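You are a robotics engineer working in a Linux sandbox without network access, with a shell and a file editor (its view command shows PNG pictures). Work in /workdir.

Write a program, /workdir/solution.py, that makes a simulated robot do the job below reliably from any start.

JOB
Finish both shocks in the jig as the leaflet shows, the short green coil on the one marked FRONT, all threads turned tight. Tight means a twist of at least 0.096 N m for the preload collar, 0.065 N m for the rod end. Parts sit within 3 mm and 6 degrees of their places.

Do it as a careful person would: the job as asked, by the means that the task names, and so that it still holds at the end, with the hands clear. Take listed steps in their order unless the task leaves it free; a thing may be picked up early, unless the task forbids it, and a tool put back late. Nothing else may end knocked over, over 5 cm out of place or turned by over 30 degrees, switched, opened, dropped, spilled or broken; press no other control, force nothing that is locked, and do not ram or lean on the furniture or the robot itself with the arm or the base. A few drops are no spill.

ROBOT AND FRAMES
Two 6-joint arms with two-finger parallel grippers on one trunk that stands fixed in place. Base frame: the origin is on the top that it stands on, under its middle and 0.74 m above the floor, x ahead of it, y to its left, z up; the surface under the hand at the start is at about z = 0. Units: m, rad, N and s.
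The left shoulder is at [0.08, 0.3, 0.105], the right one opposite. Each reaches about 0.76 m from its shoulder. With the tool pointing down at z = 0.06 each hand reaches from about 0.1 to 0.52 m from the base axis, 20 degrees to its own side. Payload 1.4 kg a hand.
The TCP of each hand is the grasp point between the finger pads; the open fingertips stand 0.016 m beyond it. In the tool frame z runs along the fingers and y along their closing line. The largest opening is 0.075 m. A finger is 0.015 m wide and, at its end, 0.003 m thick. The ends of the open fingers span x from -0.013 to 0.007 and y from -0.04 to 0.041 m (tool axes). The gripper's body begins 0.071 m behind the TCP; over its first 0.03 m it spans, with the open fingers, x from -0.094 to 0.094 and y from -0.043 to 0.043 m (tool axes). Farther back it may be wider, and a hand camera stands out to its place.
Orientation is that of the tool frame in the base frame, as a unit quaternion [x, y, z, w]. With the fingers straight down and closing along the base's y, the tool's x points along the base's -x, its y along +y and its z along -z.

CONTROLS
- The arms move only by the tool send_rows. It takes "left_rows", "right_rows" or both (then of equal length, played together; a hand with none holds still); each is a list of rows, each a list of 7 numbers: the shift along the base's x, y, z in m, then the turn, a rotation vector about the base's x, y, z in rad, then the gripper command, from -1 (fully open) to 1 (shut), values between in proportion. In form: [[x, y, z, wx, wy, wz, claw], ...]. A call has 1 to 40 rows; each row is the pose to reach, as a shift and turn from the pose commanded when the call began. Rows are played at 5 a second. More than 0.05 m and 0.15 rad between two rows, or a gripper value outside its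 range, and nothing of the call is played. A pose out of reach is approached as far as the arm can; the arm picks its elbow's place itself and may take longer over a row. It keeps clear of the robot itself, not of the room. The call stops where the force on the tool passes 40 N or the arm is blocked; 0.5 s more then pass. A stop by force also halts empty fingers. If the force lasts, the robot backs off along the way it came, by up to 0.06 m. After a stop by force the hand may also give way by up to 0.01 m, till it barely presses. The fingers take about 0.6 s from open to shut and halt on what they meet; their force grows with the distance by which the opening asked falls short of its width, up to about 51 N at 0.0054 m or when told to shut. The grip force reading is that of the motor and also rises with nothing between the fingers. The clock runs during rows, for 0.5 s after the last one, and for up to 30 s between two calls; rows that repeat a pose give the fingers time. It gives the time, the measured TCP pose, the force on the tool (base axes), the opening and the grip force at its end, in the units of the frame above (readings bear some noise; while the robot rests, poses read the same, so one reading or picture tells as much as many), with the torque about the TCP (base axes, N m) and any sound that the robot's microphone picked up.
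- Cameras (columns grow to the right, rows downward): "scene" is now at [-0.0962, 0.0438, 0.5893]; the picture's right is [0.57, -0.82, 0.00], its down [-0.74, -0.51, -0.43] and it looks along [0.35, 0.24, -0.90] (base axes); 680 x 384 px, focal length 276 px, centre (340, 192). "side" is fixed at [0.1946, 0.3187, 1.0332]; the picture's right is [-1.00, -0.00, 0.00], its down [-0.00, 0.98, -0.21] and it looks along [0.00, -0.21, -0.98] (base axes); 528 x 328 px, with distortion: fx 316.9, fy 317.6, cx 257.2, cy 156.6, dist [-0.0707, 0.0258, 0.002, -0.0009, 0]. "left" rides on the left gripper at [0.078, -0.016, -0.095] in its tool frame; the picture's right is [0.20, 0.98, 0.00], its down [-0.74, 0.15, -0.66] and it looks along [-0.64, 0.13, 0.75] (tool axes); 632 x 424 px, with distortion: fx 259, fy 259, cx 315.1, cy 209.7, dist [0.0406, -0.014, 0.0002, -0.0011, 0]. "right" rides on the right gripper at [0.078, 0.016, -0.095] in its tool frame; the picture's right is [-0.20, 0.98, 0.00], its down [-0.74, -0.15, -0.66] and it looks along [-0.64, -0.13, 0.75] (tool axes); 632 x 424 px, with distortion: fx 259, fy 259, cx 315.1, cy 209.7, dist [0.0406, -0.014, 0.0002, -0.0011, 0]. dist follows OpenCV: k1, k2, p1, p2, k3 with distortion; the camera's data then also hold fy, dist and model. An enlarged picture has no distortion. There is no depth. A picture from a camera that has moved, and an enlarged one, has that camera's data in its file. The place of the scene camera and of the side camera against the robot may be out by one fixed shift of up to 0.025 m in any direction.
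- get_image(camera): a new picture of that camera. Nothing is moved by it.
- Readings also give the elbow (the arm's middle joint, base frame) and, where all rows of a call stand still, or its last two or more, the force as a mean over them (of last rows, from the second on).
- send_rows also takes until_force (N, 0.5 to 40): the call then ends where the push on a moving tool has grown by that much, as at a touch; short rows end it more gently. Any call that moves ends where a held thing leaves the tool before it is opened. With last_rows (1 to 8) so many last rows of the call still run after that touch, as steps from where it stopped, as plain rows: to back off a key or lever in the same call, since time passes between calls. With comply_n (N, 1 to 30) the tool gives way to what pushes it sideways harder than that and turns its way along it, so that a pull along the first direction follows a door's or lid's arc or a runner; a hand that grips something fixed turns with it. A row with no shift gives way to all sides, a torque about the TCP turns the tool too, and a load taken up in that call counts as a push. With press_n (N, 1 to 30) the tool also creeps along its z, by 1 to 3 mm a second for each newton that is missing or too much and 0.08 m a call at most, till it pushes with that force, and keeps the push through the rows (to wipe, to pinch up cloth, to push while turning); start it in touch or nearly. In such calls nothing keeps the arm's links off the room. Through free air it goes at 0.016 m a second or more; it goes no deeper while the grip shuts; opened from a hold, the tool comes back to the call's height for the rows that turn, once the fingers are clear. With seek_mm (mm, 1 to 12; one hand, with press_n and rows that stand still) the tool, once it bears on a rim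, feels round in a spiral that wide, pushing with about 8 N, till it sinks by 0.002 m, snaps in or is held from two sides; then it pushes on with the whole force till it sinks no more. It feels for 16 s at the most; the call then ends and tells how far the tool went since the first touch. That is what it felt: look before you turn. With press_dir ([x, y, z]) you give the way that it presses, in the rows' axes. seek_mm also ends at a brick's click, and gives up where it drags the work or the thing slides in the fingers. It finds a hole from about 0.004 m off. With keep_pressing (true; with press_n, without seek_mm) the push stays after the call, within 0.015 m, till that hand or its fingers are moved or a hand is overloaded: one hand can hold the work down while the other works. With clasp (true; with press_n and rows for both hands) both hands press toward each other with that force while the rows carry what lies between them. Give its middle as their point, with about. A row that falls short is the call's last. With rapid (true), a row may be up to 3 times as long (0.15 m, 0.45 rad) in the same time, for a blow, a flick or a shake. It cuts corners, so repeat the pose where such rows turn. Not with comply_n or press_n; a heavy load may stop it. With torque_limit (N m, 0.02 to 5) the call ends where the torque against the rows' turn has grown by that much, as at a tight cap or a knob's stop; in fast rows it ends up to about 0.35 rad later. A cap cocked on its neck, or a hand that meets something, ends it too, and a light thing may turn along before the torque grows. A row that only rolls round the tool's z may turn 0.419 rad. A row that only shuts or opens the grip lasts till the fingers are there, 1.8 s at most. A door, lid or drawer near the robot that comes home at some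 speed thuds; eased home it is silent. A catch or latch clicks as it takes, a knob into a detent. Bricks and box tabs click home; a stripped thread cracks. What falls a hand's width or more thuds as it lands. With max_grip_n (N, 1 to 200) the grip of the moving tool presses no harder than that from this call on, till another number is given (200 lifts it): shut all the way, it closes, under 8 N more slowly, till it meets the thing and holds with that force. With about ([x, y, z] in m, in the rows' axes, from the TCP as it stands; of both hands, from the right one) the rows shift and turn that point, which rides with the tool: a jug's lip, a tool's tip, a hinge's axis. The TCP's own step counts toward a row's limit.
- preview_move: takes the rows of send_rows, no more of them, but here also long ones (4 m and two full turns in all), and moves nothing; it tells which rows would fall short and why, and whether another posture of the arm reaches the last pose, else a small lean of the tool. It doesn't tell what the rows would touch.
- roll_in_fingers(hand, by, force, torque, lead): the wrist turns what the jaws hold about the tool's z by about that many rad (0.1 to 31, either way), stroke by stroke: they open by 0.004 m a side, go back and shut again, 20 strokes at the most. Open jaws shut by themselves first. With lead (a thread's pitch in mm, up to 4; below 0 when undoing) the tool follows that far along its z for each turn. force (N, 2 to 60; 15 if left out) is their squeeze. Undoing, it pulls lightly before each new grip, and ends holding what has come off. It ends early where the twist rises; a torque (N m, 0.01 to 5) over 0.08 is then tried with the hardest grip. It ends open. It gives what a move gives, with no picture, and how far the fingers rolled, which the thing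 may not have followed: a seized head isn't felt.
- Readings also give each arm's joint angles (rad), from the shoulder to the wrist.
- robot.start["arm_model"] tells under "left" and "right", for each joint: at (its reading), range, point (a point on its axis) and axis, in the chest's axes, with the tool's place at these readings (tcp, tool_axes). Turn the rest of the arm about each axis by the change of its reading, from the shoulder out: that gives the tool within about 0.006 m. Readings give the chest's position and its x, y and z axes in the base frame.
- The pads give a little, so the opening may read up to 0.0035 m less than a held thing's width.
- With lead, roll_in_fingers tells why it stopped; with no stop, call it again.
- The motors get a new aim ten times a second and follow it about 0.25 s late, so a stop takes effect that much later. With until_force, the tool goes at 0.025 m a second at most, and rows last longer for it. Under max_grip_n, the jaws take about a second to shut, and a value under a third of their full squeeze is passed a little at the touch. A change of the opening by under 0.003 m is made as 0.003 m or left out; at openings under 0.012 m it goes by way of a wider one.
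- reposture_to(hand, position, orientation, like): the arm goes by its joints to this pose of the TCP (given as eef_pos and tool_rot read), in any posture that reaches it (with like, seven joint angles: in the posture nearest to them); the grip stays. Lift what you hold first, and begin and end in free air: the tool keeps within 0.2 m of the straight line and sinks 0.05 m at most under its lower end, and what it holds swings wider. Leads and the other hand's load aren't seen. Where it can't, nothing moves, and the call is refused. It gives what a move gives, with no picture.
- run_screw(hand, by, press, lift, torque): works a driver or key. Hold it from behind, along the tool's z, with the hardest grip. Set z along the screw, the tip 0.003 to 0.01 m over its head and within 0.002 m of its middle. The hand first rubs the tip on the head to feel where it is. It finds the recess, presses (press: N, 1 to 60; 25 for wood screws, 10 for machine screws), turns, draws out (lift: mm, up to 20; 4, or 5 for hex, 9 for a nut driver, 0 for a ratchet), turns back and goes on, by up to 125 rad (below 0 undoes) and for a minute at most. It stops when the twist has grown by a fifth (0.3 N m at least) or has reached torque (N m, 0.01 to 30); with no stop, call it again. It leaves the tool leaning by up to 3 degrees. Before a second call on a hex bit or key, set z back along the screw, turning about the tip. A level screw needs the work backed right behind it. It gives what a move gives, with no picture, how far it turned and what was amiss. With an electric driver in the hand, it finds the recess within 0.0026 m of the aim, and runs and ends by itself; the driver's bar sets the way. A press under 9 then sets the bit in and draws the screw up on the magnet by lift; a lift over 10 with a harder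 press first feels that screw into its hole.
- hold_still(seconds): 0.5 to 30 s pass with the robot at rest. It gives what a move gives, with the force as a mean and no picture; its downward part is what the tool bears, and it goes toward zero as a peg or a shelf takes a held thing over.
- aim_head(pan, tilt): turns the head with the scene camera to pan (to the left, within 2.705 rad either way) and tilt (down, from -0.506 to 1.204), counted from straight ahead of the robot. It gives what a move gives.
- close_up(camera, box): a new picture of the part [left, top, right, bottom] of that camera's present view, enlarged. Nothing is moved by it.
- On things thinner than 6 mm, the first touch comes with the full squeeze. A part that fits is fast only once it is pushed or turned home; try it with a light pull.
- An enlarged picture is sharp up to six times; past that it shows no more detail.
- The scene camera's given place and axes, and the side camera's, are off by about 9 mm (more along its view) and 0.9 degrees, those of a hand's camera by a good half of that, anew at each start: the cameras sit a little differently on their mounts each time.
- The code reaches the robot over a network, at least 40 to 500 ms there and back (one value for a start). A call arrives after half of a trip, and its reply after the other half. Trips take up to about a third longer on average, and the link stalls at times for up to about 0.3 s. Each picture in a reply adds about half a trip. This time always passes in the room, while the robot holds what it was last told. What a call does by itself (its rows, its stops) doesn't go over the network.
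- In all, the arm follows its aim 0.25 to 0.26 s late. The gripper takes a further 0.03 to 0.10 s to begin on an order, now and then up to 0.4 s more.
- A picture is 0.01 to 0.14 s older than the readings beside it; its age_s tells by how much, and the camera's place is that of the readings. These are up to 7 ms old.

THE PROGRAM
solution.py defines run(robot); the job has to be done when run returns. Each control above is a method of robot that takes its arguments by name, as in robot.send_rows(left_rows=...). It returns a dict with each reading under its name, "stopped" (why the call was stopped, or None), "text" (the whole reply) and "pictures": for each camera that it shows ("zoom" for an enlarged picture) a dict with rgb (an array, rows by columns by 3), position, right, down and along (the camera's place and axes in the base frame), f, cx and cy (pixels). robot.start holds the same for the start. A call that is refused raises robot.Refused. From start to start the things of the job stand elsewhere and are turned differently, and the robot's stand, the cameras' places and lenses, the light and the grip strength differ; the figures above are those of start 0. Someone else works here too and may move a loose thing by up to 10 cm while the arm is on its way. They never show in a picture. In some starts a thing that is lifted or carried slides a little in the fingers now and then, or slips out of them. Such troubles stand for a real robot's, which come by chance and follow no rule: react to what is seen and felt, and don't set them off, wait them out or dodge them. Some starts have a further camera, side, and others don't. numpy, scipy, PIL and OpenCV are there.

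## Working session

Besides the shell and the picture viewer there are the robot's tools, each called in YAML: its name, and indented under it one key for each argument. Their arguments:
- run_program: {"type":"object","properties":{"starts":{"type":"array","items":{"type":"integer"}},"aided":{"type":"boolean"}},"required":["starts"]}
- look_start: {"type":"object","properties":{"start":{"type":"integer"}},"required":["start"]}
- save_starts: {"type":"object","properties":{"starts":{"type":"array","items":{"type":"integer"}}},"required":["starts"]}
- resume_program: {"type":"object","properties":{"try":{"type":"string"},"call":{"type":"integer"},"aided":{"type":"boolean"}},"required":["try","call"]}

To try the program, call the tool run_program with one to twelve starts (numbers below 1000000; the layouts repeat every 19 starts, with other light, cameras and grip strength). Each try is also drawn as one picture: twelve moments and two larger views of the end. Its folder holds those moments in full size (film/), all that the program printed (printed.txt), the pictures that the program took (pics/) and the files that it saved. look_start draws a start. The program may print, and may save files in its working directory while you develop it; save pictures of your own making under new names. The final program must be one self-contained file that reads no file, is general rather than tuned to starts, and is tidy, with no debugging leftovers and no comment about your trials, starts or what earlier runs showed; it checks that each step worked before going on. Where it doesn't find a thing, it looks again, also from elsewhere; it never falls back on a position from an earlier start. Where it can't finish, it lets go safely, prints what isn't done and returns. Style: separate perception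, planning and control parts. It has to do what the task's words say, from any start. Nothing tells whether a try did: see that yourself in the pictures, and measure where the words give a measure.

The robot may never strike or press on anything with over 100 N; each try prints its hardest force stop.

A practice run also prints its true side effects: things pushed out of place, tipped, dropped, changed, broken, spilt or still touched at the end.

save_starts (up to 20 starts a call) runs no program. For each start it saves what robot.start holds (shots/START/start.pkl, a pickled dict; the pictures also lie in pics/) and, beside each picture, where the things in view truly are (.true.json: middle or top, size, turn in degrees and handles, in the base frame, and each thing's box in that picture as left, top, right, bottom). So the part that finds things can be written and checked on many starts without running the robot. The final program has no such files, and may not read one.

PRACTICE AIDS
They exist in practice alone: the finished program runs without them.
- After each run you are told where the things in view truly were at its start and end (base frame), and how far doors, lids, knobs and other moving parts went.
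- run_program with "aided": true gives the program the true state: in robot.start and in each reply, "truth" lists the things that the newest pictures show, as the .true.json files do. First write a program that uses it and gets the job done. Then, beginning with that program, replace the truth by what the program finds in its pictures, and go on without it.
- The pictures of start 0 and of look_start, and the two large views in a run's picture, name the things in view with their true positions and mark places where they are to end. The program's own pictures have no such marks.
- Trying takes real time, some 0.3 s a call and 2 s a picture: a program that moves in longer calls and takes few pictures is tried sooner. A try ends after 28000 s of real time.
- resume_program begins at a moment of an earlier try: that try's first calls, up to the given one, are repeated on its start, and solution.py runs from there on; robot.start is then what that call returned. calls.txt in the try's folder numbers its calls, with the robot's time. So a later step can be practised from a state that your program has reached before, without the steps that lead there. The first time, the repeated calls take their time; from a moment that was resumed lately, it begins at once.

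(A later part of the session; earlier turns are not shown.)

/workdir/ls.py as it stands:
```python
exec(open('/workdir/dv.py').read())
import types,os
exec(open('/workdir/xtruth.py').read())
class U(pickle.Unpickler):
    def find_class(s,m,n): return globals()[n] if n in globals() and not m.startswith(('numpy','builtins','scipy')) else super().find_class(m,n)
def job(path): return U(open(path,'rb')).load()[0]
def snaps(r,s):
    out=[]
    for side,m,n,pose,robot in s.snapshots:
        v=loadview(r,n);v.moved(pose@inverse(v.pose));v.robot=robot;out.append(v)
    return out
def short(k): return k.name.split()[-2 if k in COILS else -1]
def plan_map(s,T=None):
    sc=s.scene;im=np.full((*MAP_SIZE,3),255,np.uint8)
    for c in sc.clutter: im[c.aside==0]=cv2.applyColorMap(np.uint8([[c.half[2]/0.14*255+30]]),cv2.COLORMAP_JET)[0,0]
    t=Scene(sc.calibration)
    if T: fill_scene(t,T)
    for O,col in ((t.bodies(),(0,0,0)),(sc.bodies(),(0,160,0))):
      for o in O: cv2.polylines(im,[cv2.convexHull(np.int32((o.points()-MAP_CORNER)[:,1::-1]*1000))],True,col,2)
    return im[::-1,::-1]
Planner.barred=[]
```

```bash
cd /workdir; sed -n 330,530p src/i_job.py
```

```text
        arm.grip(0, self.force)
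        if arm.gap < self.least_gap:
            raise Setback(f"the {self.kind.name} is not on its thread")
        with contextlib.suppress(Setback):
            self.turn(self.plan.headings[-1], torque_limit=0.25)
            if arm.moment[2] < self.TIGHT:
                return False
        return self.bears_twist()

    def run(self):
        arm, plan = self.arm, self.plan
        arm.opening = self.opening
        self.place.go(arm, self.way_in()[0])
        self.place.take_bearing(arm)
        arm.settle(self.way_in()[0], 2 * MM, 2)
        arm.line(*self.way_in()[1:])
        try:
            for stroke in range(int(2 * np.pi * (self.turns + 2) / plan.sweep) + 1):
                self.turn(plan.headings[0])
                if stroke % 5 == 0:
                    self.place.take_bearing(arm)
                    arm.settle(self.poses(plan.headings[:1])[0], 1.2 * MM, 2)
                if self.stroke() and (self.kind is ROD_END or plan.headings[0] - self.heading < 40 * DEG):
                    return
                arm.grip(self.opening)
            raise Setback(f"the {self.kind.name} does not come tight")
        finally:
            arm.grip(self.opening)
            self.turn(plan.entry)
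            arm.line(*self.way_in()[::-1])


# =============================================================================
# Control: the steps of the job
# =============================================================================

GRIP_FORCES = {COLLAR: 30, GREEN_COIL: 20, ORANGE_COIL: 20, CUP: 35, ROD_END: 45}
STEPS = [(list(shock.seats)[step], shock) for step in range(4) for shock in SHOCKS]


class Job(Workplace):
    def __init__(self, robot):
        super().__init__(robot)
        self.done = []
        self.lost_at = None

    def approach(self, pick):
        """Bring the fingers round the part, guided by the camera; gives its pose, or None if it needs a new plan."""
        arm, kind, tool, way, seen = pick.arm, pick.part.kind, pick.tool, pick.way, pick.pose
        centre = pick.part.centre
        arm.opening = pick.opening
        self.go(arm, moved(tool, pick.lift * way))
        self.scene.parts.remove(pick.part)
        self.lost_at = centre
        by_the_jig = pick.is_cramped and norm(centre - self.scene.jig[:3, 3]) < 0.11 and self.take_bearing(arm)
        leeway = 1 * MM if by_the_jig and not pick.part.seen_closely else 12 * MM
        for lift in (pick.lift, pick.lift - 8 * MM, 12 * MM):
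            arm.settle(moved(tool, lift * way), 2 * MM, 2)
            seen = self.inspect(arm, kind, nearby(seen)[:5 if lift == pick.lift else 1], 5 * MM, on_table=True)
            if seen is None:
                raise Setback(f"the {kind.name} is not where it was")
            shift, turn = Part(kind, seen).centre - centre, swing(pick.pose[:3, 2], seen[:3, 2])
            if norm(shift * (1, 1, 0.5)) > leeway or norm(turn) > 0.2:
                self.scene.add(kind, seen, seen_closely=True)
                arm.line(moved(tool, pick.lift * way))
                return None
            tool = moved(pick.tool, shift, turn, centre)
            way = rotation(turn) @ pick.way if kind in COILS else way
        arm.settle(tool)
        if arm.pose[2, 3] > tool[2, 3] + 4.5 * MM:
            raise HeldUp
        return seen

    def take(self, pick):
        """Take a loose part as planned and lift it, unless it turns out to lie otherwise than was thought."""
        arm, kind = pick.arm, pick.part.kind
        try:
            seen = self.approach(pick)
        except OutOfReach:
            self.planner.barred.append(pick.tool)
            raise
        if seen is not None:
            tool = arm.pose
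            arm.held, arm.pick, self.lost_at = Part(kind, inverse(tool) @ seen), pick, None
            arm.grip(0, GRIP_FORCES[kind])
            arm.line(moved(tool, HOVER * pick.way), step=7 * MM)
            self.check_hold(arm)

    def set_down(self, arm, shock):
        """Put the held part on a free place of the table, where it can be taken again for the shock."""
        tool, kind = self.planner.relay(arm, shock), arm.held.kind
        self.go(arm, moved(tool, HOVER * Z))
        self.check_hold(arm)
        tool = moved(tool, -lowest_point(kind, tool @ arm.held.pose) * Z)
        arm.settle(moved(tool, 6 * MM * Z), 2 * MM, 2)
        arm.line(moved(tool, -2 * MM * Z), step=3 * MM)
        part = Part(kind, arm.pose @ arm.held.pose)
        self.scene.add(kind, moved(resting_pose(kind, part.pose, 1), part.centre * (1, 1, 0)))
        arm.release()
        arm.rise(lift_over(part, tool))

    def set_upright(self, arm):
        """Stand the held ring on its rim, and tip it towards its lower face; tells whether there was room."""
        tool = self.planner.righting(arm)
        if tool is None:
            return False
        self.go(arm, moved(tool, HOVER * Z))
        arm.settle(moved(tool, 6 * MM * Z), 2 * MM, 2)
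        arm.line(moved(tool, -2 * MM * Z), step=3 * MM)
        axis = (tool @ arm.held.pose)[:3, 2]
        arm.held, arm.opening, self.lost_at = None, arm.gap + 12 * MM, tool[:3, 3]
        arm.line(moved(tool, -25 * MM * (axis[2] < 0.3) * axis * (1, 1, 0)), step=13 * MM)
        arm.rise(HOVER)
        return True

    def fetch(self, kind, shock):
        """Take the part of this kind that suits the shock best, or else a part that is in the way."""
        def best_pick(slack=0.0):
            picks = [self.planner.pick(part, shock, slack) for part in self.scene.loose(kind)]
            return max(filter(None, picks), key=lambda each: each.score, default=None)

        pick = best_pick() or self.planner.blocker(shock, best_pick) or best_pick(3 * MM) or best_pick(7 * MM)
        if pick is None:
            self.lost_at = self.scene.loose(kind)[0].centre
            self.scene.parts = [part for part in self.scene.parts if part.kind is not kind]
            self.planner.barred.clear()
            raise Setback(f"there is no way to take the {kind.name}")
        self.take(pick)

    def tighten(self, kind, shock):
        """Screw the part tight, or take away a loose part that is in the way; tells whether it is tight."""
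        def roomy():
            return getattr(self.planner.strokes(kind, shock), "sweep", 0) > 55 * DEG

        pick = None if roomy() else self.planner.blocker(shock, roomy)
        plan = self.planner.strokes(kind, shock)
        if pick:
            self.take(pick)
        elif plan:
            Screwing(self, kind, shock, plan).run()
        else:
            raise Failure(f"there is no room to turn the {kind.name}")
        return pick is None

    def advance(self, kind, shock):
        """Do whatever comes next for this step; tells whether the part should now be in its place."""
        scene, wanted = self.scene, kind not in self.scene.mounted[shock]
        arm = next((each for each in self.arms if each.held), None)
        if arm:
            usable = wanted and arm.held.kind is kind and arm.pick.direct
            score, heading = self.planner.mounting(arm, kind, arm.held.pose, shock) if usable else (-1, None)
            if score > 0:
                Threading(self, arm, shock, heading).run()
            elif not (arm.pick.part.is_overturned and self.set_upright(arm)):
                self.set_down(arm, shock)
        elif self.lost_at is not None:
            centre, self.lost_at = self.lost_at, None
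            self.search(centre, 0.12, 8)
        elif wanted and not scene.loose(kind):
            self.search(scene.jig[:3, 3], 0.4, 30)
            if not scene.loose(kind):
                raise Failure(f"no {kind.name} was found")
        elif wanted:
            self.fetch(kind, shock)
        else:
            return kind not in (COLLAR, ROD_END) or self.tighten(kind, shock)
        return False

    def confirm(self, kind, shock, felt=False):
        """Tells whether the part is in its place; one that is neither seen nor felt on the shock counts as lost."""
        height = self.measure(kind, shock)
        if height is not None:
            return abs(height) < SEATED[kind]
        if not felt:
            self.scene.mounted[shock].remove(kind)
            self.lost_at = self.scene.on_axis(shock, 0)[:3, 3]
        return felt

    def recover(self):
        """After a setback: note where it came, let go of what is gone or won't come along, and lift the hands."""
        for arm in self.arms:
            self.planner.mishaps.append(arm.pose)
            if arm.held and not arm.is_caught:
                arm.grip(0)
            if arm.held and (arm.is_caught or arm.gap < 5 * MM):
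                self.lost_at = (arm.pose @ arm.held.pose)[:3, 3]
                arm.release()
            room = self.planner.space(arm, arm.gap, arm.held).clearance(arm.joints[None])[0]
            if room < 15 * MM or arm.pose[2, 3] < 0.1:
                arm.rise(30 * MM)

    def take_stock(self, kind, shock):
        """After a setback: see whether the part is on the shock, where it may also have slipped from the fingers."""
        mounted, axis = self.scene.mounted[shock], self.scene.on_axis(shock, 0)[:3, 3]
        if kind not in mounted and self.lost_at is not None and norm((self.lost_at - axis)[:2]) < 25 * MM:
            mounted.append(kind)
        if kind in mounted:
            self.confirm(kind, shock)

    def complete(self, kind, shock):
        troubled, setbacks = False, []
```

```bash
cd /workdir; cat sh.py; ls runs/046_start219/pics | grep png | tail -60 | tr '\n' ' '; echo; awk '$2>1380{printf "%s:%s:%s ", $1,$2,substr($4,1,1)}' runs/046_start219/calls.txt
```

```text
# sh.py cols scale run:n run:n ...  -> v/a.png, with the logged fit drawn
exec(open('ls.py').read())
import re
ims=[]
for a in sys.argv[3:]:
    r,ns=a.split(':');r='runs/'+r.replace('_','_start')
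    for n in map(int,ns.split(',')):
        v=loadview(r,n);im=v.raw[...,::-1].copy()
        if os.path.exists(f'{r}/views/{n:03d}.fit'):
            for name,P,sup in pickle.load(open(f'{r}/views/{n:03d}.fit','rb')): im=draw(v,placed(KINDS[name].shape,P),img=im);a+=' %.2f'%sup
        cv2.putText(im,r[-6:]+':%d'%n,(3,18),0,0.6,(0,255,255),1);ims.append(im)
mont(ims,'v/a.png',int(sys.argv[1]),float(sys.argv[2]))
524_zoom.png 527_zoom.png 528_zoom.png 539_zoom.png 540_zoom.png 543_zoom.png 544_zoom.png 549_zoom.png 551_zoom.png 553_zoom.png 558_zoom.png 561_zoom.png 562_zoom.png 566_zoom.png 567_zoom.png 579_zoom.png 583_zoom.png 608_zoom.png 631_zoom.png 644_zoom.png 645_zoom.png 649_zoom.png 651_zoom.png 653_zoom.png 659_zoom.png 660_zoom.png 663_zoom.png 666_zoom.png 668_zoom.png 679_zoom.png 680_zoom.png 684_zoom.png 687_zoom.png 689_zoom.png 695_zoom.png 697_zoom.png 707_zoom.png 709_zoom.png 711_zoom.png 716_zoom.png 718_zoom.png 719_zoom.png 722_zoom.png 723_zoom.png 734_zoom.png 735_zoom.png 750_zoom.png 755_zoom.png 778_zoom.png 800_zoom.png 820_zoom.png 821_zoom.png 824_zoom.png 825_zoom.png 827_zoom.png 828_zoom.png 830_zoom.png 831_zoom.png 833_zoom.png 834_zoom.png 
619:1385.7:s 620:1388.2:s 621:1390.8:s 622:1391.0:c 623:1394.0:s 624:1396.5:s 625:1396.8:c 626:1399.7:s 627:1400.0:c 628:1402.9:s 629:1405.7:s 630:1408.4:s 631:1409.7:s 632:1411.7:s 633:1411.9:c 634:1422.2:s 635:1422.5:c 636:1425.6:s 637:1428.2:s 638:1429.5:s 639:1431.3:s 640:1432.9:s 641:1440.5:s 642:1443.0:s 643:1445.6:s 644:1445.8:c 645:1448.7:s 646:1449.0:c 647:1451.9:s 648:1452.2:c 649:1455.1:s 650:1457.7:s 651:1459.2:s 652:1461.2:s 653:1461.4:c 654:1466.7:s 655:1467.0:c 656:1467.4:c 657:1468.5:s 658:1471.1:s 659:1471.3:c 660:1471.8:c 661:1474.5:s 662:1477.0:s 663:1479.6:s 664:1481.5:s 665:1487.1:s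 666:1492.7:s 667:1494.8:s 668:1496.2:s 669:1497.3:s 670:1500.2:s 671:1500.5:c 672:1500.9:c 673:1503.6:s 674:1506.2:s 675:1508.7:s 676:1510.9:s 677:1516.5:s 678:1522.0:s 679:1524.2:s 680:1525.5:s 681:1528.7:s 682:1530.5:s 683:1531.6:s 684:1535.4:s 685:1538.3:s 686:1538.6:c 687:1541.5:s 688:1544.1:s 689:1545.4:s 690:1548.2:s 691:1548.5:c 692:1551.3:s 693:1552.9:s 694:1557.6:s 695:1559.0:s 696:1563.7:s 697:1565.5:s 698:1570.2:s 699:1571.6:s 700:1576.3:s 701:1578.1:s 702:1582.9:s 703:1584.3:s 704:1589.0:s 705:1590.8:s 706:1595.6:s 707:1596.9:s 708:1601.7:s 709:1603.4:s 710:1608.2:s 711:1609.5:s 712:1614.3:s 713:1614.5:c 714:1617.4:s 715:1619.2:s 716:1624.0:s 717:1625.4:s 718:1630.1:s 719:1631.9:s 720:1636.7:s 721:1638.0:s 722:1642.8:s 723:1644.5:s 724:1649.2:s 725:1650.6:s 726:1655.3:s 727:1657.1:s 728:1661.8:s 729:1663.2:s 730:1667.9:s 731:1669.7:s 732:1674.4:s 733:1675.8:s 734:1680.5:s 735:1680.8:c 736:1683.8:s 737:1686.3:s 738:1688.1:s 739:1692.8:s 740:1694.2:s 741:1698.9:s 742:1700.7:s 743:1705.4:s 744:1706.8:s 745:1711.5:s 746:1713.8:s 747:1721.0:s 748:1722.6:s 749:1723.9:s 750:1725.5:s 751:1727.0:s 752:1730.1:s 753:1733.0:s 754:1733.3:c 755:1733.9:c 756:1737.3:s 757:1742.5:s 758:1742.8:c 759:1743.4:c 760:1750.4:s 761:1750.7:c 762:1751.3:c 763:1754.2:s 764:1754.4:c 765:1755.0:c 766:1760.2:s 767:1760.5:c 768:1761.1:c 769:1764.7:s 
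```

```bash
cd /workdir; cat > pm.py <<'E'
import sys,cv2,numpy as np
r=sys.argv[1];cols=int(sys.argv[2]);W=int(sys.argv[3]);ims=[]
for n in sys.argv[4].split(','):
    im=cv2.imread(f'runs/{r}/pics/{int(n):03d}_zoom.png');s=min(W/im.shape[1],W*.8/im.shape[0]);im=cv2.resize(im,None,fx=s,fy=s,interpolation=cv2.INTER_AREA)
    c=np.zeros((int(W*.8)+1,W+1,3),np.uint8);c[:im.shape[0],:im.shape[1]]=im;cv2.putText(c,n,(3,16),0,.55,(0,255,255),1);ims.append(c)
while len(ims)%cols: ims.append(0*ims[0])
cv2.imwrite('v/a.png',np.vstack([np.hstack(ims[i:i+cols]) for i in range(0,len(ims),cols)]))
E
python3 pm.py 046_start219 6 210 645,649,651,653,659,660,663,666,668,679,680,684,687,689,695,697,707,709,711,716,719,723,735,834
```

```text
(no output)
```

View /workdir/v/a.png

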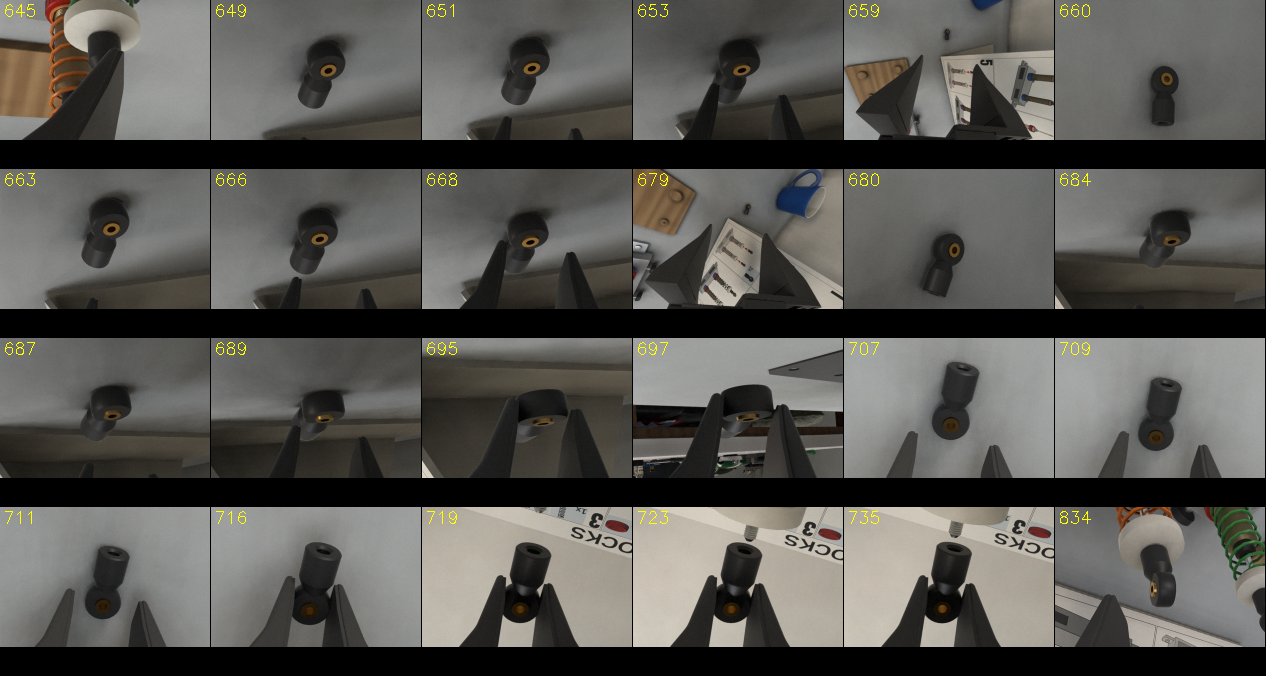

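run_program:
  starts: [221,222,223,224,225,226,227,4001,15007,70123,345678,908071]
  aided: false

```text
start 221: the program ran to its end; ended at 1582 s after 728 calls; force stops 0; side effects: none; picture: runs/047_start221/film.png
truly, at the start (base frame, m): short green coil middle [0.331, -0.037, 0.034], turned 163.0 degrees; spring cup middle [0.165, -0.009, 0.006], turned 94.0 degrees; long orange coil middle [0.323, 0.132, 0.042], turned 177.0 degrees; spring cup middle [0.196, 0.091, 0.006], turned 51.0 degrees; preload collar middle [0.112, -0.03, 0.005], turned -145.0 degrees; rod end middle [0.341, -0.092, 0.006], turned -82.0 degrees; preload collar middle [0.094, 0.125, 0.005], turned 123.0 degrees; rod end middle [0.117, 0.206, 0.006], turned 7.0 degrees; mug middle [0.52, 0.4, 0.048], turned 130.0 degrees; stripped gear middle [0.259, -0.335, 0.02], turned -90.0 degrees; peg board middle [0.235, -0.168, 0.01], turned -90.0 degrees; peg board middle [0.235, 0.188, 0.01], turned -90.0 degrees; gear board middle [0.215, -0.335, 0.011], turned -90.0 degrees; leaflet middle [0.493, 0.061, 0.133], turned -97.0 degrees; new gear middle [0.171, -0.335, 0.02], turned -90.0 degrees; leaflet middle [0.483, -0.5, 0.133], turned -91.0 degrees
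truly, at the end (base frame, m): short green coil middle [0.255, 0.052, 0.075], turned 115.0 degrees; spring cup middle [0.255, 0.052, 0.112], turned -180.0 degrees; long orange coil middle [0.256, -0.032, 0.083], turned 103.0 degrees; spring cup middle [0.255, -0.032, 0.128], turned 28.0 degrees; preload collar middle [0.255, 0.052, 0.036], turned -66.0 degrees; rod end middle [0.255, 0.052, 0.132], turned -80.0 degrees; preload collar middle [0.255, -0.032, 0.036], turned 11.0 degrees; rod end middle [0.255, -0.032, 0.148], turned -47.0 degrees; stripped gear middle [0.259, -0.335, 0.02], turned -90.0 degrees; gear board middle [0.215, -0.335, 0.011], turned -90.0 degrees; new gear middle [0.171, -0.335, 0.02], turned -90.0 degrees; peg board middle [0.235, 0.188, 0.01], turned -90.0 degrees; peg board middle [0.235, -0.168, 0.01], turned -90.0 degrees; leaflet middle [0.483, -0.5, 0.133], turned -91.0 degrees; mug middle [0.52, 0.4, 0.048], turned 130.0 degrees; leaflet middle [0.493, 0.061, 0.133], turned -97.0 degrees
Both shocks are finished.

start 222: the program ran to its end; ended at 1590 s after 672 calls; force stops 0; side effects: none; picture: runs/047_start222/film.png
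truly, at the start (base frame, m): short green coil middle [0.247, -0.088, 0.034], turned 3.0 degrees; spring cup middle [0.137, -0.14, 0.006], turned -113.0 degrees; long orange coil middle [0.424, 0.158, 0.013], turned 163.0 degrees; spring cup middle [0.174, -0.086, 0.006], turned 118.0 degrees; preload collar middle [0.391, -0.204, 0.005], turned -172.0 degrees; rod end middle [0.369, -0.012, 0.006], turned -29.0 degrees; preload collar middle [0.48, 0.175, 0.005], turned -8.0 degrees; rod end middle [0.141, 0.175, 0.006], turned -30.0 degrees; peg board middle [0.285, -0.268, 0.01], turned -90.0 degrees; mug middle [0.57, 0.3, 0.048], turned 130.0 degrees; stripped gear middle [0.309, -0.435, 0.02], turned -90.0 degrees; gear board middle [0.265, -0.435, 0.011], turned -90.0 degrees; peg board middle [0.295, 0.079, 0.01], turned -100.0 degrees; leaflet middle [0.556, -0.072, 0.133], turned -87.0 degrees; leaflet middle [0.529, -0.6, 0.133], turned -90.0 degrees
truly, at the end (base frame, m): short green coil middle [0.305, -0.048, 0.075], turned -21.0 degrees; spring cup middle [0.305, -0.132, 0.128], turned -37.0 degrees; long orange coil middle [0.304, -0.132, 0.083], turned -147.0 degrees; spring cup middle [0.305, -0.048, 0.112], turned 155.0 degrees; preload collar middle [0.305, -0.048, 0.036], turned 137.0 degrees; rod end middle [0.305, -0.132, 0.148], turned 6.0 degrees; preload collar middle [0.305, -0.132, 0.036], turned -149.0 degrees; rod end middle [0.305, -0.048, 0.132], turned 4.0 degrees; peg board middle [0.285, -0.268, 0.01], turned -90.0 degrees; stripped gear middle [0.309, -0.435, 0.02], turned -90.0 degrees; gear board middle [0.265, -0.435, 0.011], turned -90.0 degrees; peg board middle [0.295, 0.079, 0.01], turned -100.0 degrees; mug middle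 [0.57, 0.3, 0.048], turned 130.0 degrees; leaflet middle [0.529, -0.6, 0.133], turned -90.0 degrees; leaflet middle [0.556, -0.072, 0.133], turned -87.0 degrees
REAR preload collar: there is no way to take the preload collar; trying again
Both shocks are finished.

start 223: the program ran to its end; ended at 1576 s after 740 calls; force stops 0; side effects: none; picture: runs/047_start223/film.png
truly, at the start (base frame, m): short green coil middle [0.363, 0.082, 0.034], turned -127.0 degrees; spring cup middle [0.245, -0.121, 0.014], turned 90.0 degrees; long orange coil middle [0.292, 0.324, 0.05], turned -82.0 degrees; spring cup middle [0.161, 0.168, 0.006], turned -80.0 degrees; preload collar middle [0.259, 0.2, 0.005], turned -1.0 degrees; rod end middle [0.166, 0.1, 0.006], turned -11.0 degrees; preload collar middle [0.179, 0.022, 0.005], turned 69.0 degrees; rod end middle [0.256, 0.137, 0.006], turned -14.0 degrees; stripped gear middle [0.309, -0.235, 0.02], turned -90.0 degrees; leaflet middle [0.529, -0.4, 0.133], turned -90.0 degrees; peg board middle [0.258, 0.292, 0.01], turned -82.0 degrees; gear board middle [0.265, -0.235, 0.011], turned -90.0 degrees; new gear middle [0.221, -0.235, 0.02], turned -90.0 degrees; leaflet middle [0.538, 0.128, 0.133], turned -100.0 degrees; peg board middle [0.293, -0.1, 0.01], turned -61.0 degrees; mug middle [0.57, 0.5, 0.048], turned 130.0 degrees
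truly, at the end (base frame, m): short green coil middle [0.305, 0.152, 0.075], turned -67.0 degrees; spring cup middle [0.305, 0.068, 0.128], turned 128.0 degrees; long orange coil middle [0.305, 0.068, 0.083], turned -78.0 degrees; spring cup middle [0.305, 0.152, 0.112], turned -172.0 degrees; preload collar middle [0.305, 0.068, 0.036], turned -9.0 degrees; rod end middle [0.305, 0.152, 0.132], turned 20.0 degrees; preload collar middle [0.305, 0.152, 0.037], turned 159.0 degrees; rod end middle [0.305, 0.068, 0.148], turned -4.0 degrees; peg board middle [0.257, 0.292, 0.01], turned -82.0 degrees; new gear middle [0.221, -0.235, 0.02], turned -90.0 degrees; gear board middle [0.265, -0.235, 0.011], turned -90.0 degrees; leaflet middle [0.529, -0.4, 0.133], turned -90.0 degrees; peg board middle [0.293, -0.1, 0.01], turned -61.0 degrees; scrap tray middle [0.332, -0.57, 0.012], turned -90.0 degrees; leaflet middle [0.538, 0.128, 0.133], turned -100.0 degrees; mug middle [0.57, 0.5, 0.048], turned 130.0 degrees
REAR spring cup: the spring cup is not where it was; trying again
REAR spring cup: the spring cup is not where it was; trying again
REAR spring cup: the spring cup is not where it was; trying again
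FRONT rod end: no free path; trying again
Both shocks are finished.

start 224: the program ran to its end; ended at 1919 s after 790 calls; force stops 0; side effects: none; picture: runs/047_start224/film.png
truly, at the start (base frame, m): short green coil middle [0.343, -0.208, 0.013], turned -116.0 degrees; spring cup middle [0.153, -0.253, 0.006], turned -130.0 degrees; long orange coil middle [0.351, 0.2, 0.042], turned 129.0 degrees; spring cup middle [0.215, -0.102, 0.006], turned -132.0 degrees; preload collar middle [0.225, -0.224, 0.009], turned -49.0 degrees; rod end middle [0.396, -0.359, 0.006], turned -57.0 degrees; preload collar middle [0.186, 0.236, 0.005], turned -81.0 degrees; rod end middle [0.224, 0.109, 0.014], turned -170.0 degrees; peg board middle [0.286, -0.281, 0.01], turned -87.0 degrees; stripped gear middle [0.309, -0.435, 0.02], turned -90.0 degrees; gear board middle [0.265, -0.435, 0.011], turned -90.0 degrees; new gear middle [0.221, -0.435, 0.02], turned -90.0 degrees; mug middle [0.57, 0.3, 0.048], turned 130.0 degrees; leaflet middle [0.472, -0.102, 0.133], turned -88.0 degrees; peg board middle [0.27, 0.102, 0.01], turned -96.0 degrees; leaflet middle [0.529, -0.6, 0.133], turned -90.0 degrees
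truly, at the end (base frame, m): short green coil middle [0.305, -0.048, 0.075], turned -90.0 degrees; spring cup middle [0.305, -0.132, 0.128], turned -174.0 degrees; long orange coil middle [0.305, -0.132, 0.083], turned 146.0 degrees; spring cup middle [0.305, -0.048, 0.112], turned -165.0 degrees; preload collar middle [0.305, -0.048, 0.036], turned -149.0 degrees; rod end middle [0.305, -0.048, 0.132], turned 33.0 degrees; preload collar middle [0.305, -0.132, 0.036], turned -22.0 degrees; rod end middle [0.305, -0.132, 0.148], turned 3.0 degrees; peg board middle [0.286, -0.281, 0.01], turned -87.0 degrees; stripped gear middle [0.309, -0.435, 0.02], turned -90.0 degrees; new gear middle [0.221, -0.435, 0.02], turned -90.0 degrees; gear board middle [0.265, -0.435, 0.011], turned -90.0 degrees; peg board middle [0.27, 0.102, 0.01], turned -96.0 degrees; leaflet middle [0.472, -0.102, 0.133], turned -88.0 degrees; mug middle [0.57, 0.3, 0.048], turned 130.0 degrees; leaflet middle [0.529, -0.6, 0.133], turned -90.0 degrees
Both shocks are finished.

start 225: the program ran to its end; ended at 1468 s after 733 calls; force stops 0; side effects: none; picture: runs/047_start225/film.png
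truly, at the start (base frame, m): short green coil middle [0.287, -0.104, 0.042], turned -98.0 degrees; spring cup middle [0.134, -0.124, 0.006], turned 73.0 degrees; long orange coil middle [0.42, 0.266, 0.042], turned -113.0 degrees; spring cup middle [0.119, 0.056, 0.006], turned -120.0 degrees; preload collar middle [0.311, -0.241, 0.005], turned -22.0 degrees; rod end middle [0.289, 0.116, 0.006], turned -18.0 degrees; preload collar middle [0.242, -0.023, 0.005], turned 2.0 degrees; rod end middle [0.224, 0.289, 0.006], turned -88.0 degrees; stripped gear middle [0.309, -0.335, 0.02], turned -90.0 degrees; gear board middle [0.265, -0.335, 0.011], turned -90.0 degrees; peg board middle [0.285, 0.188, 0.01], turned -90.0 degrees; new gear middle [0.221, -0.335, 0.02], turned -90.0 degrees; mug middle [0.57, 0.4, 0.048], turned 130.0 degrees; peg board middle [0.275, -0.146, 0.01], turned -80.0 degrees; leaflet middle [0.529, -0.5, 0.133], turned -90.0 degrees; leaflet middle [0.487, 0.014, 0.133], turned -96.0 degrees
truly, at the end (base frame, m): short green coil middle [0.305, 0.052, 0.075], turned -58.0 degrees; spring cup middle [0.305, 0.052, 0.112], turned 161.0 degrees; long orange coil middle [0.306, -0.032, 0.083], turned -116.0 degrees; spring cup middle [0.305, -0.032, 0.128], turned 158.0 degrees; preload collar middle [0.305, 0.052, 0.036], turned -73.0 degrees; rod end middle [0.305, -0.032, 0.148], turned 80.0 degrees; preload collar middle [0.305, -0.032, 0.037], turned 41.0 degrees; rod end middle [0.305, 0.052, 0.132], turned -63.0 degrees; stripped gear middle [0.309, -0.335, 0.02], turned -90.0 degrees; new gear middle [0.221, -0.335, 0.02], turned -90.0 degrees; gear board middle [0.265, -0.335, 0.011], turned -90.0 degrees; peg board middle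 [0.285, 0.188, 0.01], turned -90.0 degrees; peg board middle [0.275, -0.146, 0.01], turned -80.0 degrees; leaflet middle [0.529, -0.5, 0.133], turned -90.0 degrees; mug middle [0.57, 0.4, 0.048], turned 130.0 degrees; scrap tray middle [0.332, -0.67, 0.012], turned -90.0 degrees
REAR spring cup: the spring cup is not where it was; trying again
Both shocks are finished.

start 226: the program ran to its end; ended at 1492 s after 677 calls; force stops 0; side effects: none; picture: runs/047_start226/film.png
truly, at the start (base frame, m): short green coil middle [0.321, -0.183, 0.042], turned 151.0 degrees; spring cup middle [0.341, -0.072, 0.006], turned 138.0 degrees; long orange coil middle [0.211, 0.24, 0.013], turned -21.0 degrees; spring cup middle [0.171, -0.089, 0.006], turned -58.0 degrees; preload collar middle [0.242, 0.035, 0.005], turned -136.0 degrees; rod end middle [0.365, -0.013, 0.006], turned -172.0 degrees; preload collar middle [0.359, 0.107, 0.005], turned -95.0 degrees; rod end middle [0.25, -0.055, 0.006], turned -114.0 degrees; stripped gear middle [0.309, -0.335, 0.02], turned -90.0 degrees; gear board middle [0.265, -0.335, 0.011], turned -90.0 degrees; peg board middle [0.294, -0.173, 0.01], turned -83.0 degrees; new gear middle [0.221, -0.335, 0.02], turned -90.0 degrees; mug middle [0.57, 0.4, 0.048], turned 130.0 degrees; leaflet middle [0.529, -0.5, 0.133], turned -90.0 degrees; leaflet middle [0.526, 0.054, 0.133], turned -90.0 degrees; peg board middle [0.155, 0.144, 0.01], turned -110.0 degrees
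truly, at the end (base frame, m): short green coil middle [0.305, 0.052, 0.075], turned 169.0 degrees; spring cup middle [0.305, -0.032, 0.128], turned 174.0 degrees; long orange coil middle [0.305, -0.033, 0.083], turned -148.0 degrees; spring cup middle [0.305, 0.052, 0.112], turned -32.0 degrees; preload collar middle [0.305, 0.052, 0.036], turned -149.0 degrees; rod end middle [0.305, -0.032, 0.148], turned 16.0 degrees; preload collar middle [0.305, -0.032, 0.036], turned -87.0 degrees; rod end middle [0.305, 0.052, 0.132], turned -115.0 degrees; stripped gear middle [0.309, -0.335, 0.02], turned -90.0 degrees; new gear middle [0.221, -0.335, 0.02], turned -90.0 degrees; gear board middle [0.265, -0.335, 0.011], turned -90.0 degrees; peg board middle [0.294, -0.173, 0.01], turned -83.0 degrees; peg board middle [0.155, 0.144, 0.01], turned -110.0 degrees; leaflet middle [0.529, -0.5, 0.133], turned -90.0 degrees; mug middle [0.57, 0.4, 0.048], turned 130.0 degrees; leaflet middle [0.526, 0.054, 0.133], turned -90.0 degrees
Both shocks are finished.

start 227: the program ran to its end; ended at 1533 s after 738 calls; force stops 0; side effects: none; picture: runs/047_start227/film.png
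truly, at the start (base frame, m): short green coil middle [0.339, -0.098, 0.034], turned -150.0 degrees; spring cup middle [0.403, -0.079, 0.006], turned 77.0 degrees; long orange coil middle [0.389, 0.047, 0.042], turned -144.0 degrees; spring cup middle [0.261, 0.036, 0.006], turned 136.0 degrees; preload collar middle [0.401, -0.159, 0.005], turned 178.0 degrees; rod end middle [0.13, -0.196, 0.006], turned 103.0 degrees; preload collar middle [0.463, 0.282, 0.005], turned 43.0 degrees; rod end middle [0.205, -0.042, 0.006], turned 17.0 degrees; stripped gear middle [0.309, -0.335, 0.02], turned -90.0 degrees; gear board middle [0.265, -0.335, 0.011], turned -90.0 degrees; peg board middle [0.285, 0.188, 0.01], turned -90.0 degrees; peg board middle [0.285, -0.168, 0.01], turned -90.0 degrees; new gear middle [0.221, -0.335, 0.02], turned -90.0 degrees; mug middle [0.57, 0.4, 0.048], turned 130.0 degrees; leaflet middle [0.529, -0.5, 0.133], turned -90.0 degrees; leaflet middle [0.554, 0.001, 0.133], turned -90.0 degrees
truly, at the end (base frame, m): short green coil middle [0.305, 0.052, 0.075], turned -80.0 degrees; spring cup middle [0.304, 0.052, 0.112], turned 124.0 degrees; long orange coil middle [0.305, -0.032, 0.083], turned -150.0 degrees; spring cup middle [0.305, -0.032, 0.128], turned 104.0 degrees; preload collar middle [0.305, -0.032, 0.036], turned 178.0 degrees; rod end middle [0.305, 0.052, 0.132], turned 60.0 degrees; preload collar middle [0.305, 0.052, 0.036], turned -17.0 degrees; rod end middle [0.305, -0.032, 0.148], turned -8.0 degrees; stripped gear middle [0.309, -0.335, 0.02], turned -90.0 degrees; new gear middle [0.221, -0.335, 0.02], turned -90.0 degrees; gear board middle [0.265, -0.335, 0.011], turned -90.0 degrees; peg board middle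 [0.285, 0.188, 0.01], turned -90.0 degrees; peg board middle [0.285, -0.168, 0.01], turned -90.0 degrees; leaflet middle [0.529, -0.5, 0.133], turned -90.0 degrees; mug middle [0.57, 0.4, 0.048], turned 130.0 degrees; scrap tray middle [0.332, -0.67, 0.012], turned -90.0 degrees
REAR spring cup: the spring cup is not where it was; trying again
Both shocks are finished.

start 4001: the program ran to its end; ended at 1352 s after 681 calls; force stops 0; side effects: none; picture: runs/047_start4001/film.png
truly, at the start (base frame, m): short green coil middle [0.323, -0.141, 0.042], turned -90.0 degrees; spring cup middle [0.388, -0.05, 0.006], turned -89.0 degrees; long orange coil middle [0.241, 0.114, 0.05], turned -50.0 degrees; spring cup middle [0.213, 0.343, 0.006], turned -76.0 degrees; preload collar middle [0.1, -0.14, 0.005], turned 41.0 degrees; rod end middle [0.183, -0.039, 0.006], turned 83.0 degrees; preload collar middle [0.393, 0.11, 0.005], turned -67.0 degrees; rod end middle [0.169, -0.138, 0.006], turned 50.0 degrees; stripped gear middle [0.309, -0.335, 0.02], turned -90.0 degrees; gear board middle [0.265, -0.335, 0.011], turned -90.0 degrees; peg board middle [0.285, -0.168, 0.01], turned -90.0 degrees; new gear middle [0.221, -0.335, 0.02], turned -90.0 degrees; mug middle [0.57, 0.4, 0.048], turned 130.0 degrees; leaflet middle [0.529, -0.5, 0.133], turned -90.0 degrees; leaflet middle [0.546, 0.081, 0.133], turned -94.0 degrees; peg board middle [0.208, 0.073, 0.01], turned -106.0 degrees
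truly, at the end (base frame, m): short green coil middle [0.305, 0.052, 0.075], turned -78.0 degrees; spring cup middle [0.305, 0.052, 0.112], turned -102.0 degrees; long orange coil middle [0.305, -0.032, 0.083], turned -95.0 degrees; spring cup middle [0.305, -0.032, 0.128], turned 142.0 degrees; preload collar middle [0.305, 0.052, 0.036], turned 180.0 degrees; rod end middle [0.305, -0.032, 0.148], turned 78.0 degrees; preload collar middle [0.305, -0.032, 0.037], turned -57.0 degrees; rod end middle [0.305, 0.052, 0.132], turned 68.0 degrees; stripped gear middle [0.309, -0.335, 0.02], turned -90.0 degrees; new gear middle [0.221, -0.335, 0.02], turned -90.0 degrees; gear board middle [0.265, -0.335, 0.011], turned -90.0 degrees; peg board middle [0.285, -0.168, 0.01], turned -90.0 degrees; leaflet middle [0.529, -0.5, 0.133], turned -90.0 degrees; peg board middle [0.208, 0.073, 0.01], turned -106.0 degrees; mug middle [0.57, 0.4, 0.048], turned 130.0 degrees; leaflet middle [0.546, 0.081, 0.133], turned -94.0 degrees
Both shocks are finished.

start 15007: the program ran to its end; ended at 1476 s after 748 calls; force stops 0; side effects: none; picture: runs/047_start15007/film.png
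truly, at the start (base frame, m): short green coil middle [0.287, -0.104, 0.042], turned -98.0 degrees; spring cup middle [0.134, -0.124, 0.006], turned 73.0 degrees; long orange coil middle [0.42, 0.266, 0.042], turned -113.0 degrees; spring cup middle [0.119, 0.056, 0.006], turned -120.0 degrees; preload collar middle [0.311, -0.241, 0.005], turned -22.0 degrees; rod end middle [0.289, 0.116, 0.006], turned -18.0 degrees; preload collar middle [0.242, -0.023, 0.005], turned 2.0 degrees; rod end middle [0.224, 0.289, 0.006], turned -88.0 degrees; stripped gear middle [0.309, -0.335, 0.02], turned -90.0 degrees; gear board middle [0.265, -0.335, 0.011], turned -90.0 degrees; peg board middle [0.285, 0.188, 0.01], turned -90.0 degrees; new gear middle [0.221, -0.335, 0.02], turned -90.0 degrees; mug middle [0.57, 0.4, 0.048], turned 130.0 degrees; peg board middle [0.275, -0.146, 0.01], turned -80.0 degrees; leaflet middle [0.529, -0.5, 0.133], turned -90.0 degrees; leaflet middle [0.487, 0.014, 0.133], turned -96.0 degrees
truly, at the end (base frame, m): spring cup middle [0.305, -0.032, 0.128], turned -51.0 degrees; long orange coil middle [0.305, -0.032, 0.083], turned -115.0 degrees; spring cup middle [0.305, 0.053, 0.112], turned 136.0 degrees; preload collar middle [0.305, -0.032, 0.036], turned -82.0 degrees; rod end middle [0.305, -0.032, 0.148], turned 19.0 degrees; preload collar middle [0.305, 0.052, 0.036], turned -10.0 degrees; stripped gear middle [0.309, -0.335, 0.02], turned -90.0 degrees; new gear middle [0.221, -0.335, 0.02], turned -90.0 degrees; gear board middle [0.265, -0.335, 0.011], turned -90.0 degrees; peg board middle [0.285, 0.188, 0.01], turned -90.0 degrees; peg board middle [0.275, -0.146, 0.01], turned -80.0 degrees; leaflet middle [0.529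, -0.5, 0.133], turned -90.0 degrees; mug middle [0.57, 0.4, 0.048], turned 130.0 degrees; scrap tray middle [0.332, -0.67, 0.012], turned -90.0 degrees; leaflet middle [0.487, 0.014, 0.133], turned -96.0 degrees; clutch board middle [0.205, -0.705, 0.011], turned -90.0 degrees
REAR spring cup: the spring cup is not where it was; trying again
REAR spring cup: the spring cup is not where it was; trying again
REAR spring cup: the spring cup is not where it was; trying again
Both shocks are finished.

start 70123: the program ran to its end; ended at 1852 s after 776 calls; force stops 0; side effects: none; picture: runs/047_start70123/film.png
truly, at the start (base frame, m): short green coil middle [0.247, -0.088, 0.034], turned 3.0 degrees; spring cup middle [0.137, -0.14, 0.006], turned -113.0 degrees; long orange coil middle [0.424, 0.158, 0.013], turned 163.0 degrees; spring cup middle [0.174, -0.086, 0.006], turned 118.0 degrees; preload collar middle [0.391, -0.204, 0.005], turned -172.0 degrees; rod end middle [0.369, -0.012, 0.006], turned -29.0 degrees; preload collar middle [0.48, 0.175, 0.005], turned -8.0 degrees; rod end middle [0.141, 0.175, 0.006], turned -30.0 degrees; peg board middle [0.285, -0.268, 0.01], turned -90.0 degrees; mug middle [0.57, 0.3, 0.048], turned 130.0 degrees; stripped gear middle [0.309, -0.435, 0.02], turned -90.0 degrees; gear board middle [0.265, -0.435, 0.011], turned -90.0 degrees; new gear middle [0.221, -0.435, 0.02], turned -90.0 degrees; peg board middle [0.295, 0.079, 0.01], turned -100.0 degrees; leaflet middle [0.556, -0.072, 0.133], turned -87.0 degrees; leaflet middle [0.529, -0.6, 0.133], turned -90.0 degrees
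truly, at the end (base frame, m): short green coil middle [0.305, -0.048, 0.075], turned -16.0 degrees; spring cup middle [0.305, -0.132, 0.128], turned -37.0 degrees; long orange coil middle [0.305, -0.132, 0.083], turned -144.0 degrees; spring cup middle [0.305, -0.049, 0.112], turned 155.0 degrees; preload collar middle [0.305, -0.048, 0.036], turned 120.0 degrees; rod end middle [0.305, -0.132, 0.148], turned 132.0 degrees; preload collar middle [0.305, -0.132, 0.036], turned 79.0 degrees; rod end middle [0.305, -0.048, 0.132], turned 31.0 degrees; peg board middle [0.285, -0.268, 0.01], turned -90.0 degrees; stripped gear middle [0.309, -0.435, 0.02], turned -90.0 degrees; new gear middle [0.221, -0.435, 0.02], turned -90.0 degrees; gear board middle [0.265, -0.435, 0.011], turned -90.0 degrees; peg board middle [0.295, 0.079, 0.01], turned -100.0 degrees; mug middle [0.57, 0.3, 0.048], turned 130.0 degrees; leaflet middle [0.529, -0.6, 0.133], turned -90.0 degrees; leaflet middle [0.556, -0.072, 0.133], turned -87.0 degrees
REAR preload collar: the preload collar is not where it was; trying again
Both shocks are finished.

start 345678: the program ran to its end; ended at 1450 s after 703 calls; force stops 0; side effects: none; picture: runs/047_start345678/film.png
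truly, at the start (base frame, m): short green coil middle [0.323, -0.141, 0.042], turned -90.0 degrees; spring cup middle [0.388, -0.05, 0.006], turned -89.0 degrees; long orange coil middle [0.241, 0.114, 0.05], turned -50.0 degrees; spring cup middle [0.213, 0.343, 0.006], turned -76.0 degrees; preload collar middle [0.1, -0.14, 0.005], turned 41.0 degrees; rod end middle [0.183, -0.039, 0.006], turned 83.0 degrees; preload collar middle [0.393, 0.11, 0.005], turned -67.0 degrees; rod end middle [0.169, -0.138, 0.006], turned 50.0 degrees; stripped gear middle [0.309, -0.335, 0.02], turned -90.0 degrees; gear board middle [0.265, -0.335, 0.011], turned -90.0 degrees; peg board middle [0.285, -0.168, 0.01], turned -90.0 degrees; new gear middle [0.221, -0.335, 0.02], turned -90.0 degrees; mug middle [0.57, 0.4, 0.048], turned 130.0 degrees; leaflet middle [0.529, -0.5, 0.133], turned -90.0 degrees; leaflet middle [0.546, 0.081, 0.133], turned -94.0 degrees; peg board middle [0.208, 0.073, 0.01], turned -106.0 degrees
truly, at the end (base frame, m): short green coil middle [0.305, 0.052, 0.075], turned -77.0 degrees; spring cup middle [0.305, 0.052, 0.112], turned -22.0 degrees; long orange coil middle [0.305, -0.032, 0.083], turned -75.0 degrees; spring cup middle [0.305, -0.032, 0.128], turned 141.0 degrees; preload collar middle [0.305, 0.052, 0.036], turned -169.0 degrees; rod end middle [0.305, -0.032, 0.148], turned 19.0 degrees; preload collar middle [0.305, -0.032, 0.036], turned -57.0 degrees; rod end middle [0.305, 0.052, 0.132], turned 74.0 degrees; stripped gear middle [0.309, -0.335, 0.02], turned -90.0 degrees; new gear middle [0.221, -0.335, 0.02], turned -90.0 degrees; gear board middle [0.265, -0.335, 0.011], turned -90.0 degrees; peg board middle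 [0.285, -0.168, 0.01], turned -90.0 degrees; leaflet middle [0.529, -0.5, 0.133], turned -90.0 degrees; peg board middle [0.208, 0.073, 0.01], turned -106.0 degrees; mug middle [0.57, 0.4, 0.048], turned 130.0 degrees; leaflet middle [0.546, 0.081, 0.133], turned -94.0 degrees
Both shocks are finished.

start 908071: the program ran to its end; ended at 1406 s after 640 calls; force stops 0; side effects: none; picture: runs/047_start908071/film.png
truly, at the start (base frame, m): short green coil middle [0.294, -0.04, 0.013], turned -56.0 degrees; spring cup middle [0.225, 0.038, 0.006], turned -104.0 degrees; long orange coil middle [0.332, 0.389, 0.013], turned -14.0 degrees; spring cup middle [0.165, 0.162, 0.006], turned -77.0 degrees; preload collar middle [0.393, -0.149, 0.005], turned -112.0 degrees; rod end middle [0.374, -0.008, 0.006], turned -106.0 degrees; preload collar middle [0.214, 0.109, 0.005], turned 24.0 degrees; rod end middle [0.26, 0.051, 0.006], turned 6.0 degrees; stripped gear middle [0.309, -0.235, 0.02], turned -90.0 degrees; leaflet middle [0.529, -0.4, 0.133], turned -90.0 degrees; peg board middle [0.269, 0.294, 0.01], turned -104.0 degrees; gear board middle [0.265, -0.235, 0.011], turned -90.0 degrees; leaflet middle [0.533, 0.145, 0.133], turned -94.0 degrees; new gear middle [0.221, -0.235, 0.02], turned -90.0 degrees; mug middle [0.57, 0.5, 0.048], turned 130.0 degrees; scrap tray middle [0.332, -0.57, 0.012], turned -90.0 degrees
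truly, at the end (base frame, m): short green coil middle [0.305, 0.152, 0.075], turned -163.0 degrees; spring cup middle [0.305, 0.152, 0.112], turned -126.0 degrees; long orange coil middle [0.305, 0.068, 0.083], turned 162.0 degrees; spring cup middle [0.305, 0.068, 0.128], turned -127.0 degrees; preload collar middle [0.305, 0.152, 0.036], turned -42.0 degrees; rod end middle [0.305, 0.152, 0.132], turned -50.0 degrees; preload collar middle [0.305, 0.068, 0.036], turned -56.0 degrees; rod end middle [0.305, 0.068, 0.148], turned 56.0 degrees; peg board middle [0.269, 0.294, 0.01], turned -104.0 degrees; stripped gear middle [0.309, -0.235, 0.02], turned -90.0 degrees; new gear middle [0.221, -0.235, 0.02], turned -90.0 degrees; gear board middle [0.265, -0.235, 0.011], turned -90.0 degrees; leaflet middle [0.529, -0.4, 0.133], turned -90.0 degrees; scrap tray middle [0.332, -0.57, 0.012], turned -90.0 degrees; leaflet middle [0.533, 0.145, 0.133], turned -94.0 degrees; peg board middle [0.19, -0.075, 0.01], turned -121.0 degrees
REAR rod end: the hand is held up; trying again
Both shocks are finished.
```

```bash
cd /workdir; L=$(ls runs/047_start15007/pics | grep zoom.png | sed 's/_zoom.png//' | sort -n | tail -8 | tr '\n' ',' | sed 's/,$//'); echo $L; python3 pm.py 047_start15007 4 320 $L; cp v/a.png v/b.png; ls runs/047_start15007/pics | grep zoom.png | sed 's/_zoom.png//' | sort -n | tr '\n' ' '; echo; ls runs/047_start223/pics | grep zoom.png | sed 's/_zoom.png//' | sort -n | tr '\n' ' '
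```

```text
759,783,801,802,806,807,809,810
005 007 008 009 011 012 015 016 018 021 023 024 026 027 031 033 034 035 038 039 041 042 044 045 048 050 051 053 054 059 062 064 067 069 073 075 078 080 083 084 085 086 087 088 089 090 091 092 096 097 100 101 105 109 110 111 115 119 121 128 131 132 136 137 150 156 184 209 234 235 240 242 244 250 253 254 257 258 270 275 299 322 346 371 372 377 379 381 386 388 389 392 393 401 402 405 407 409 415 418 419 423 424 433 434 437 438 443 445 447 453 455 456 459 460 471 472 476 480 481 482 483 484 485 486 491 495 496 497 498 499 500 501 502 506 510 511 512 513 518 520 522 528 530 531 534 535 545 546 551 553 555 561 563 572 575 577 583 585 586 589 590 604 608 632 655 673 674 677 679 681 688 690 698 700 702 708 710 711 714 715 730 735 759 783 801 802 806 807 809 810 
005 007 008 009 012 013 015 016 019 021 023 024 027 028 032 034 035 038 040 041 043 045 047 049 051 053 054 058 060 063 065 068 070 074 077 079 082 084 087 090 091 092 093 094 095 096 097 101 102 103 106 107 108 109 110 111 112 116 117 118 119 124 126 129 133 136 137 140 141 150 154 182 208 233 247 248 254 257 259 266 268 269 273 274 286 291 315 340 362 363 367 369 371 377 379 380 384 385 393 394 397 399 401 406 408 409 413 414 421 422 428 430 432 438 440 441 446 447 458 459 464 468 469 470 471 472 476 480 481 482 483 484 489 493 494 495 496 497 498 499 500 504 506 509 515 517 518 522 523 532 533 537 539 542 548 550 551 554 555 565 566 577 578 580 581 583 584 586 587 590 591 595 599 623 646 664 665 667 668 671 672 676 679 682 689 691 692 696 697 705 706 719 724 746 769 793 794 797 798 801 802 
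```

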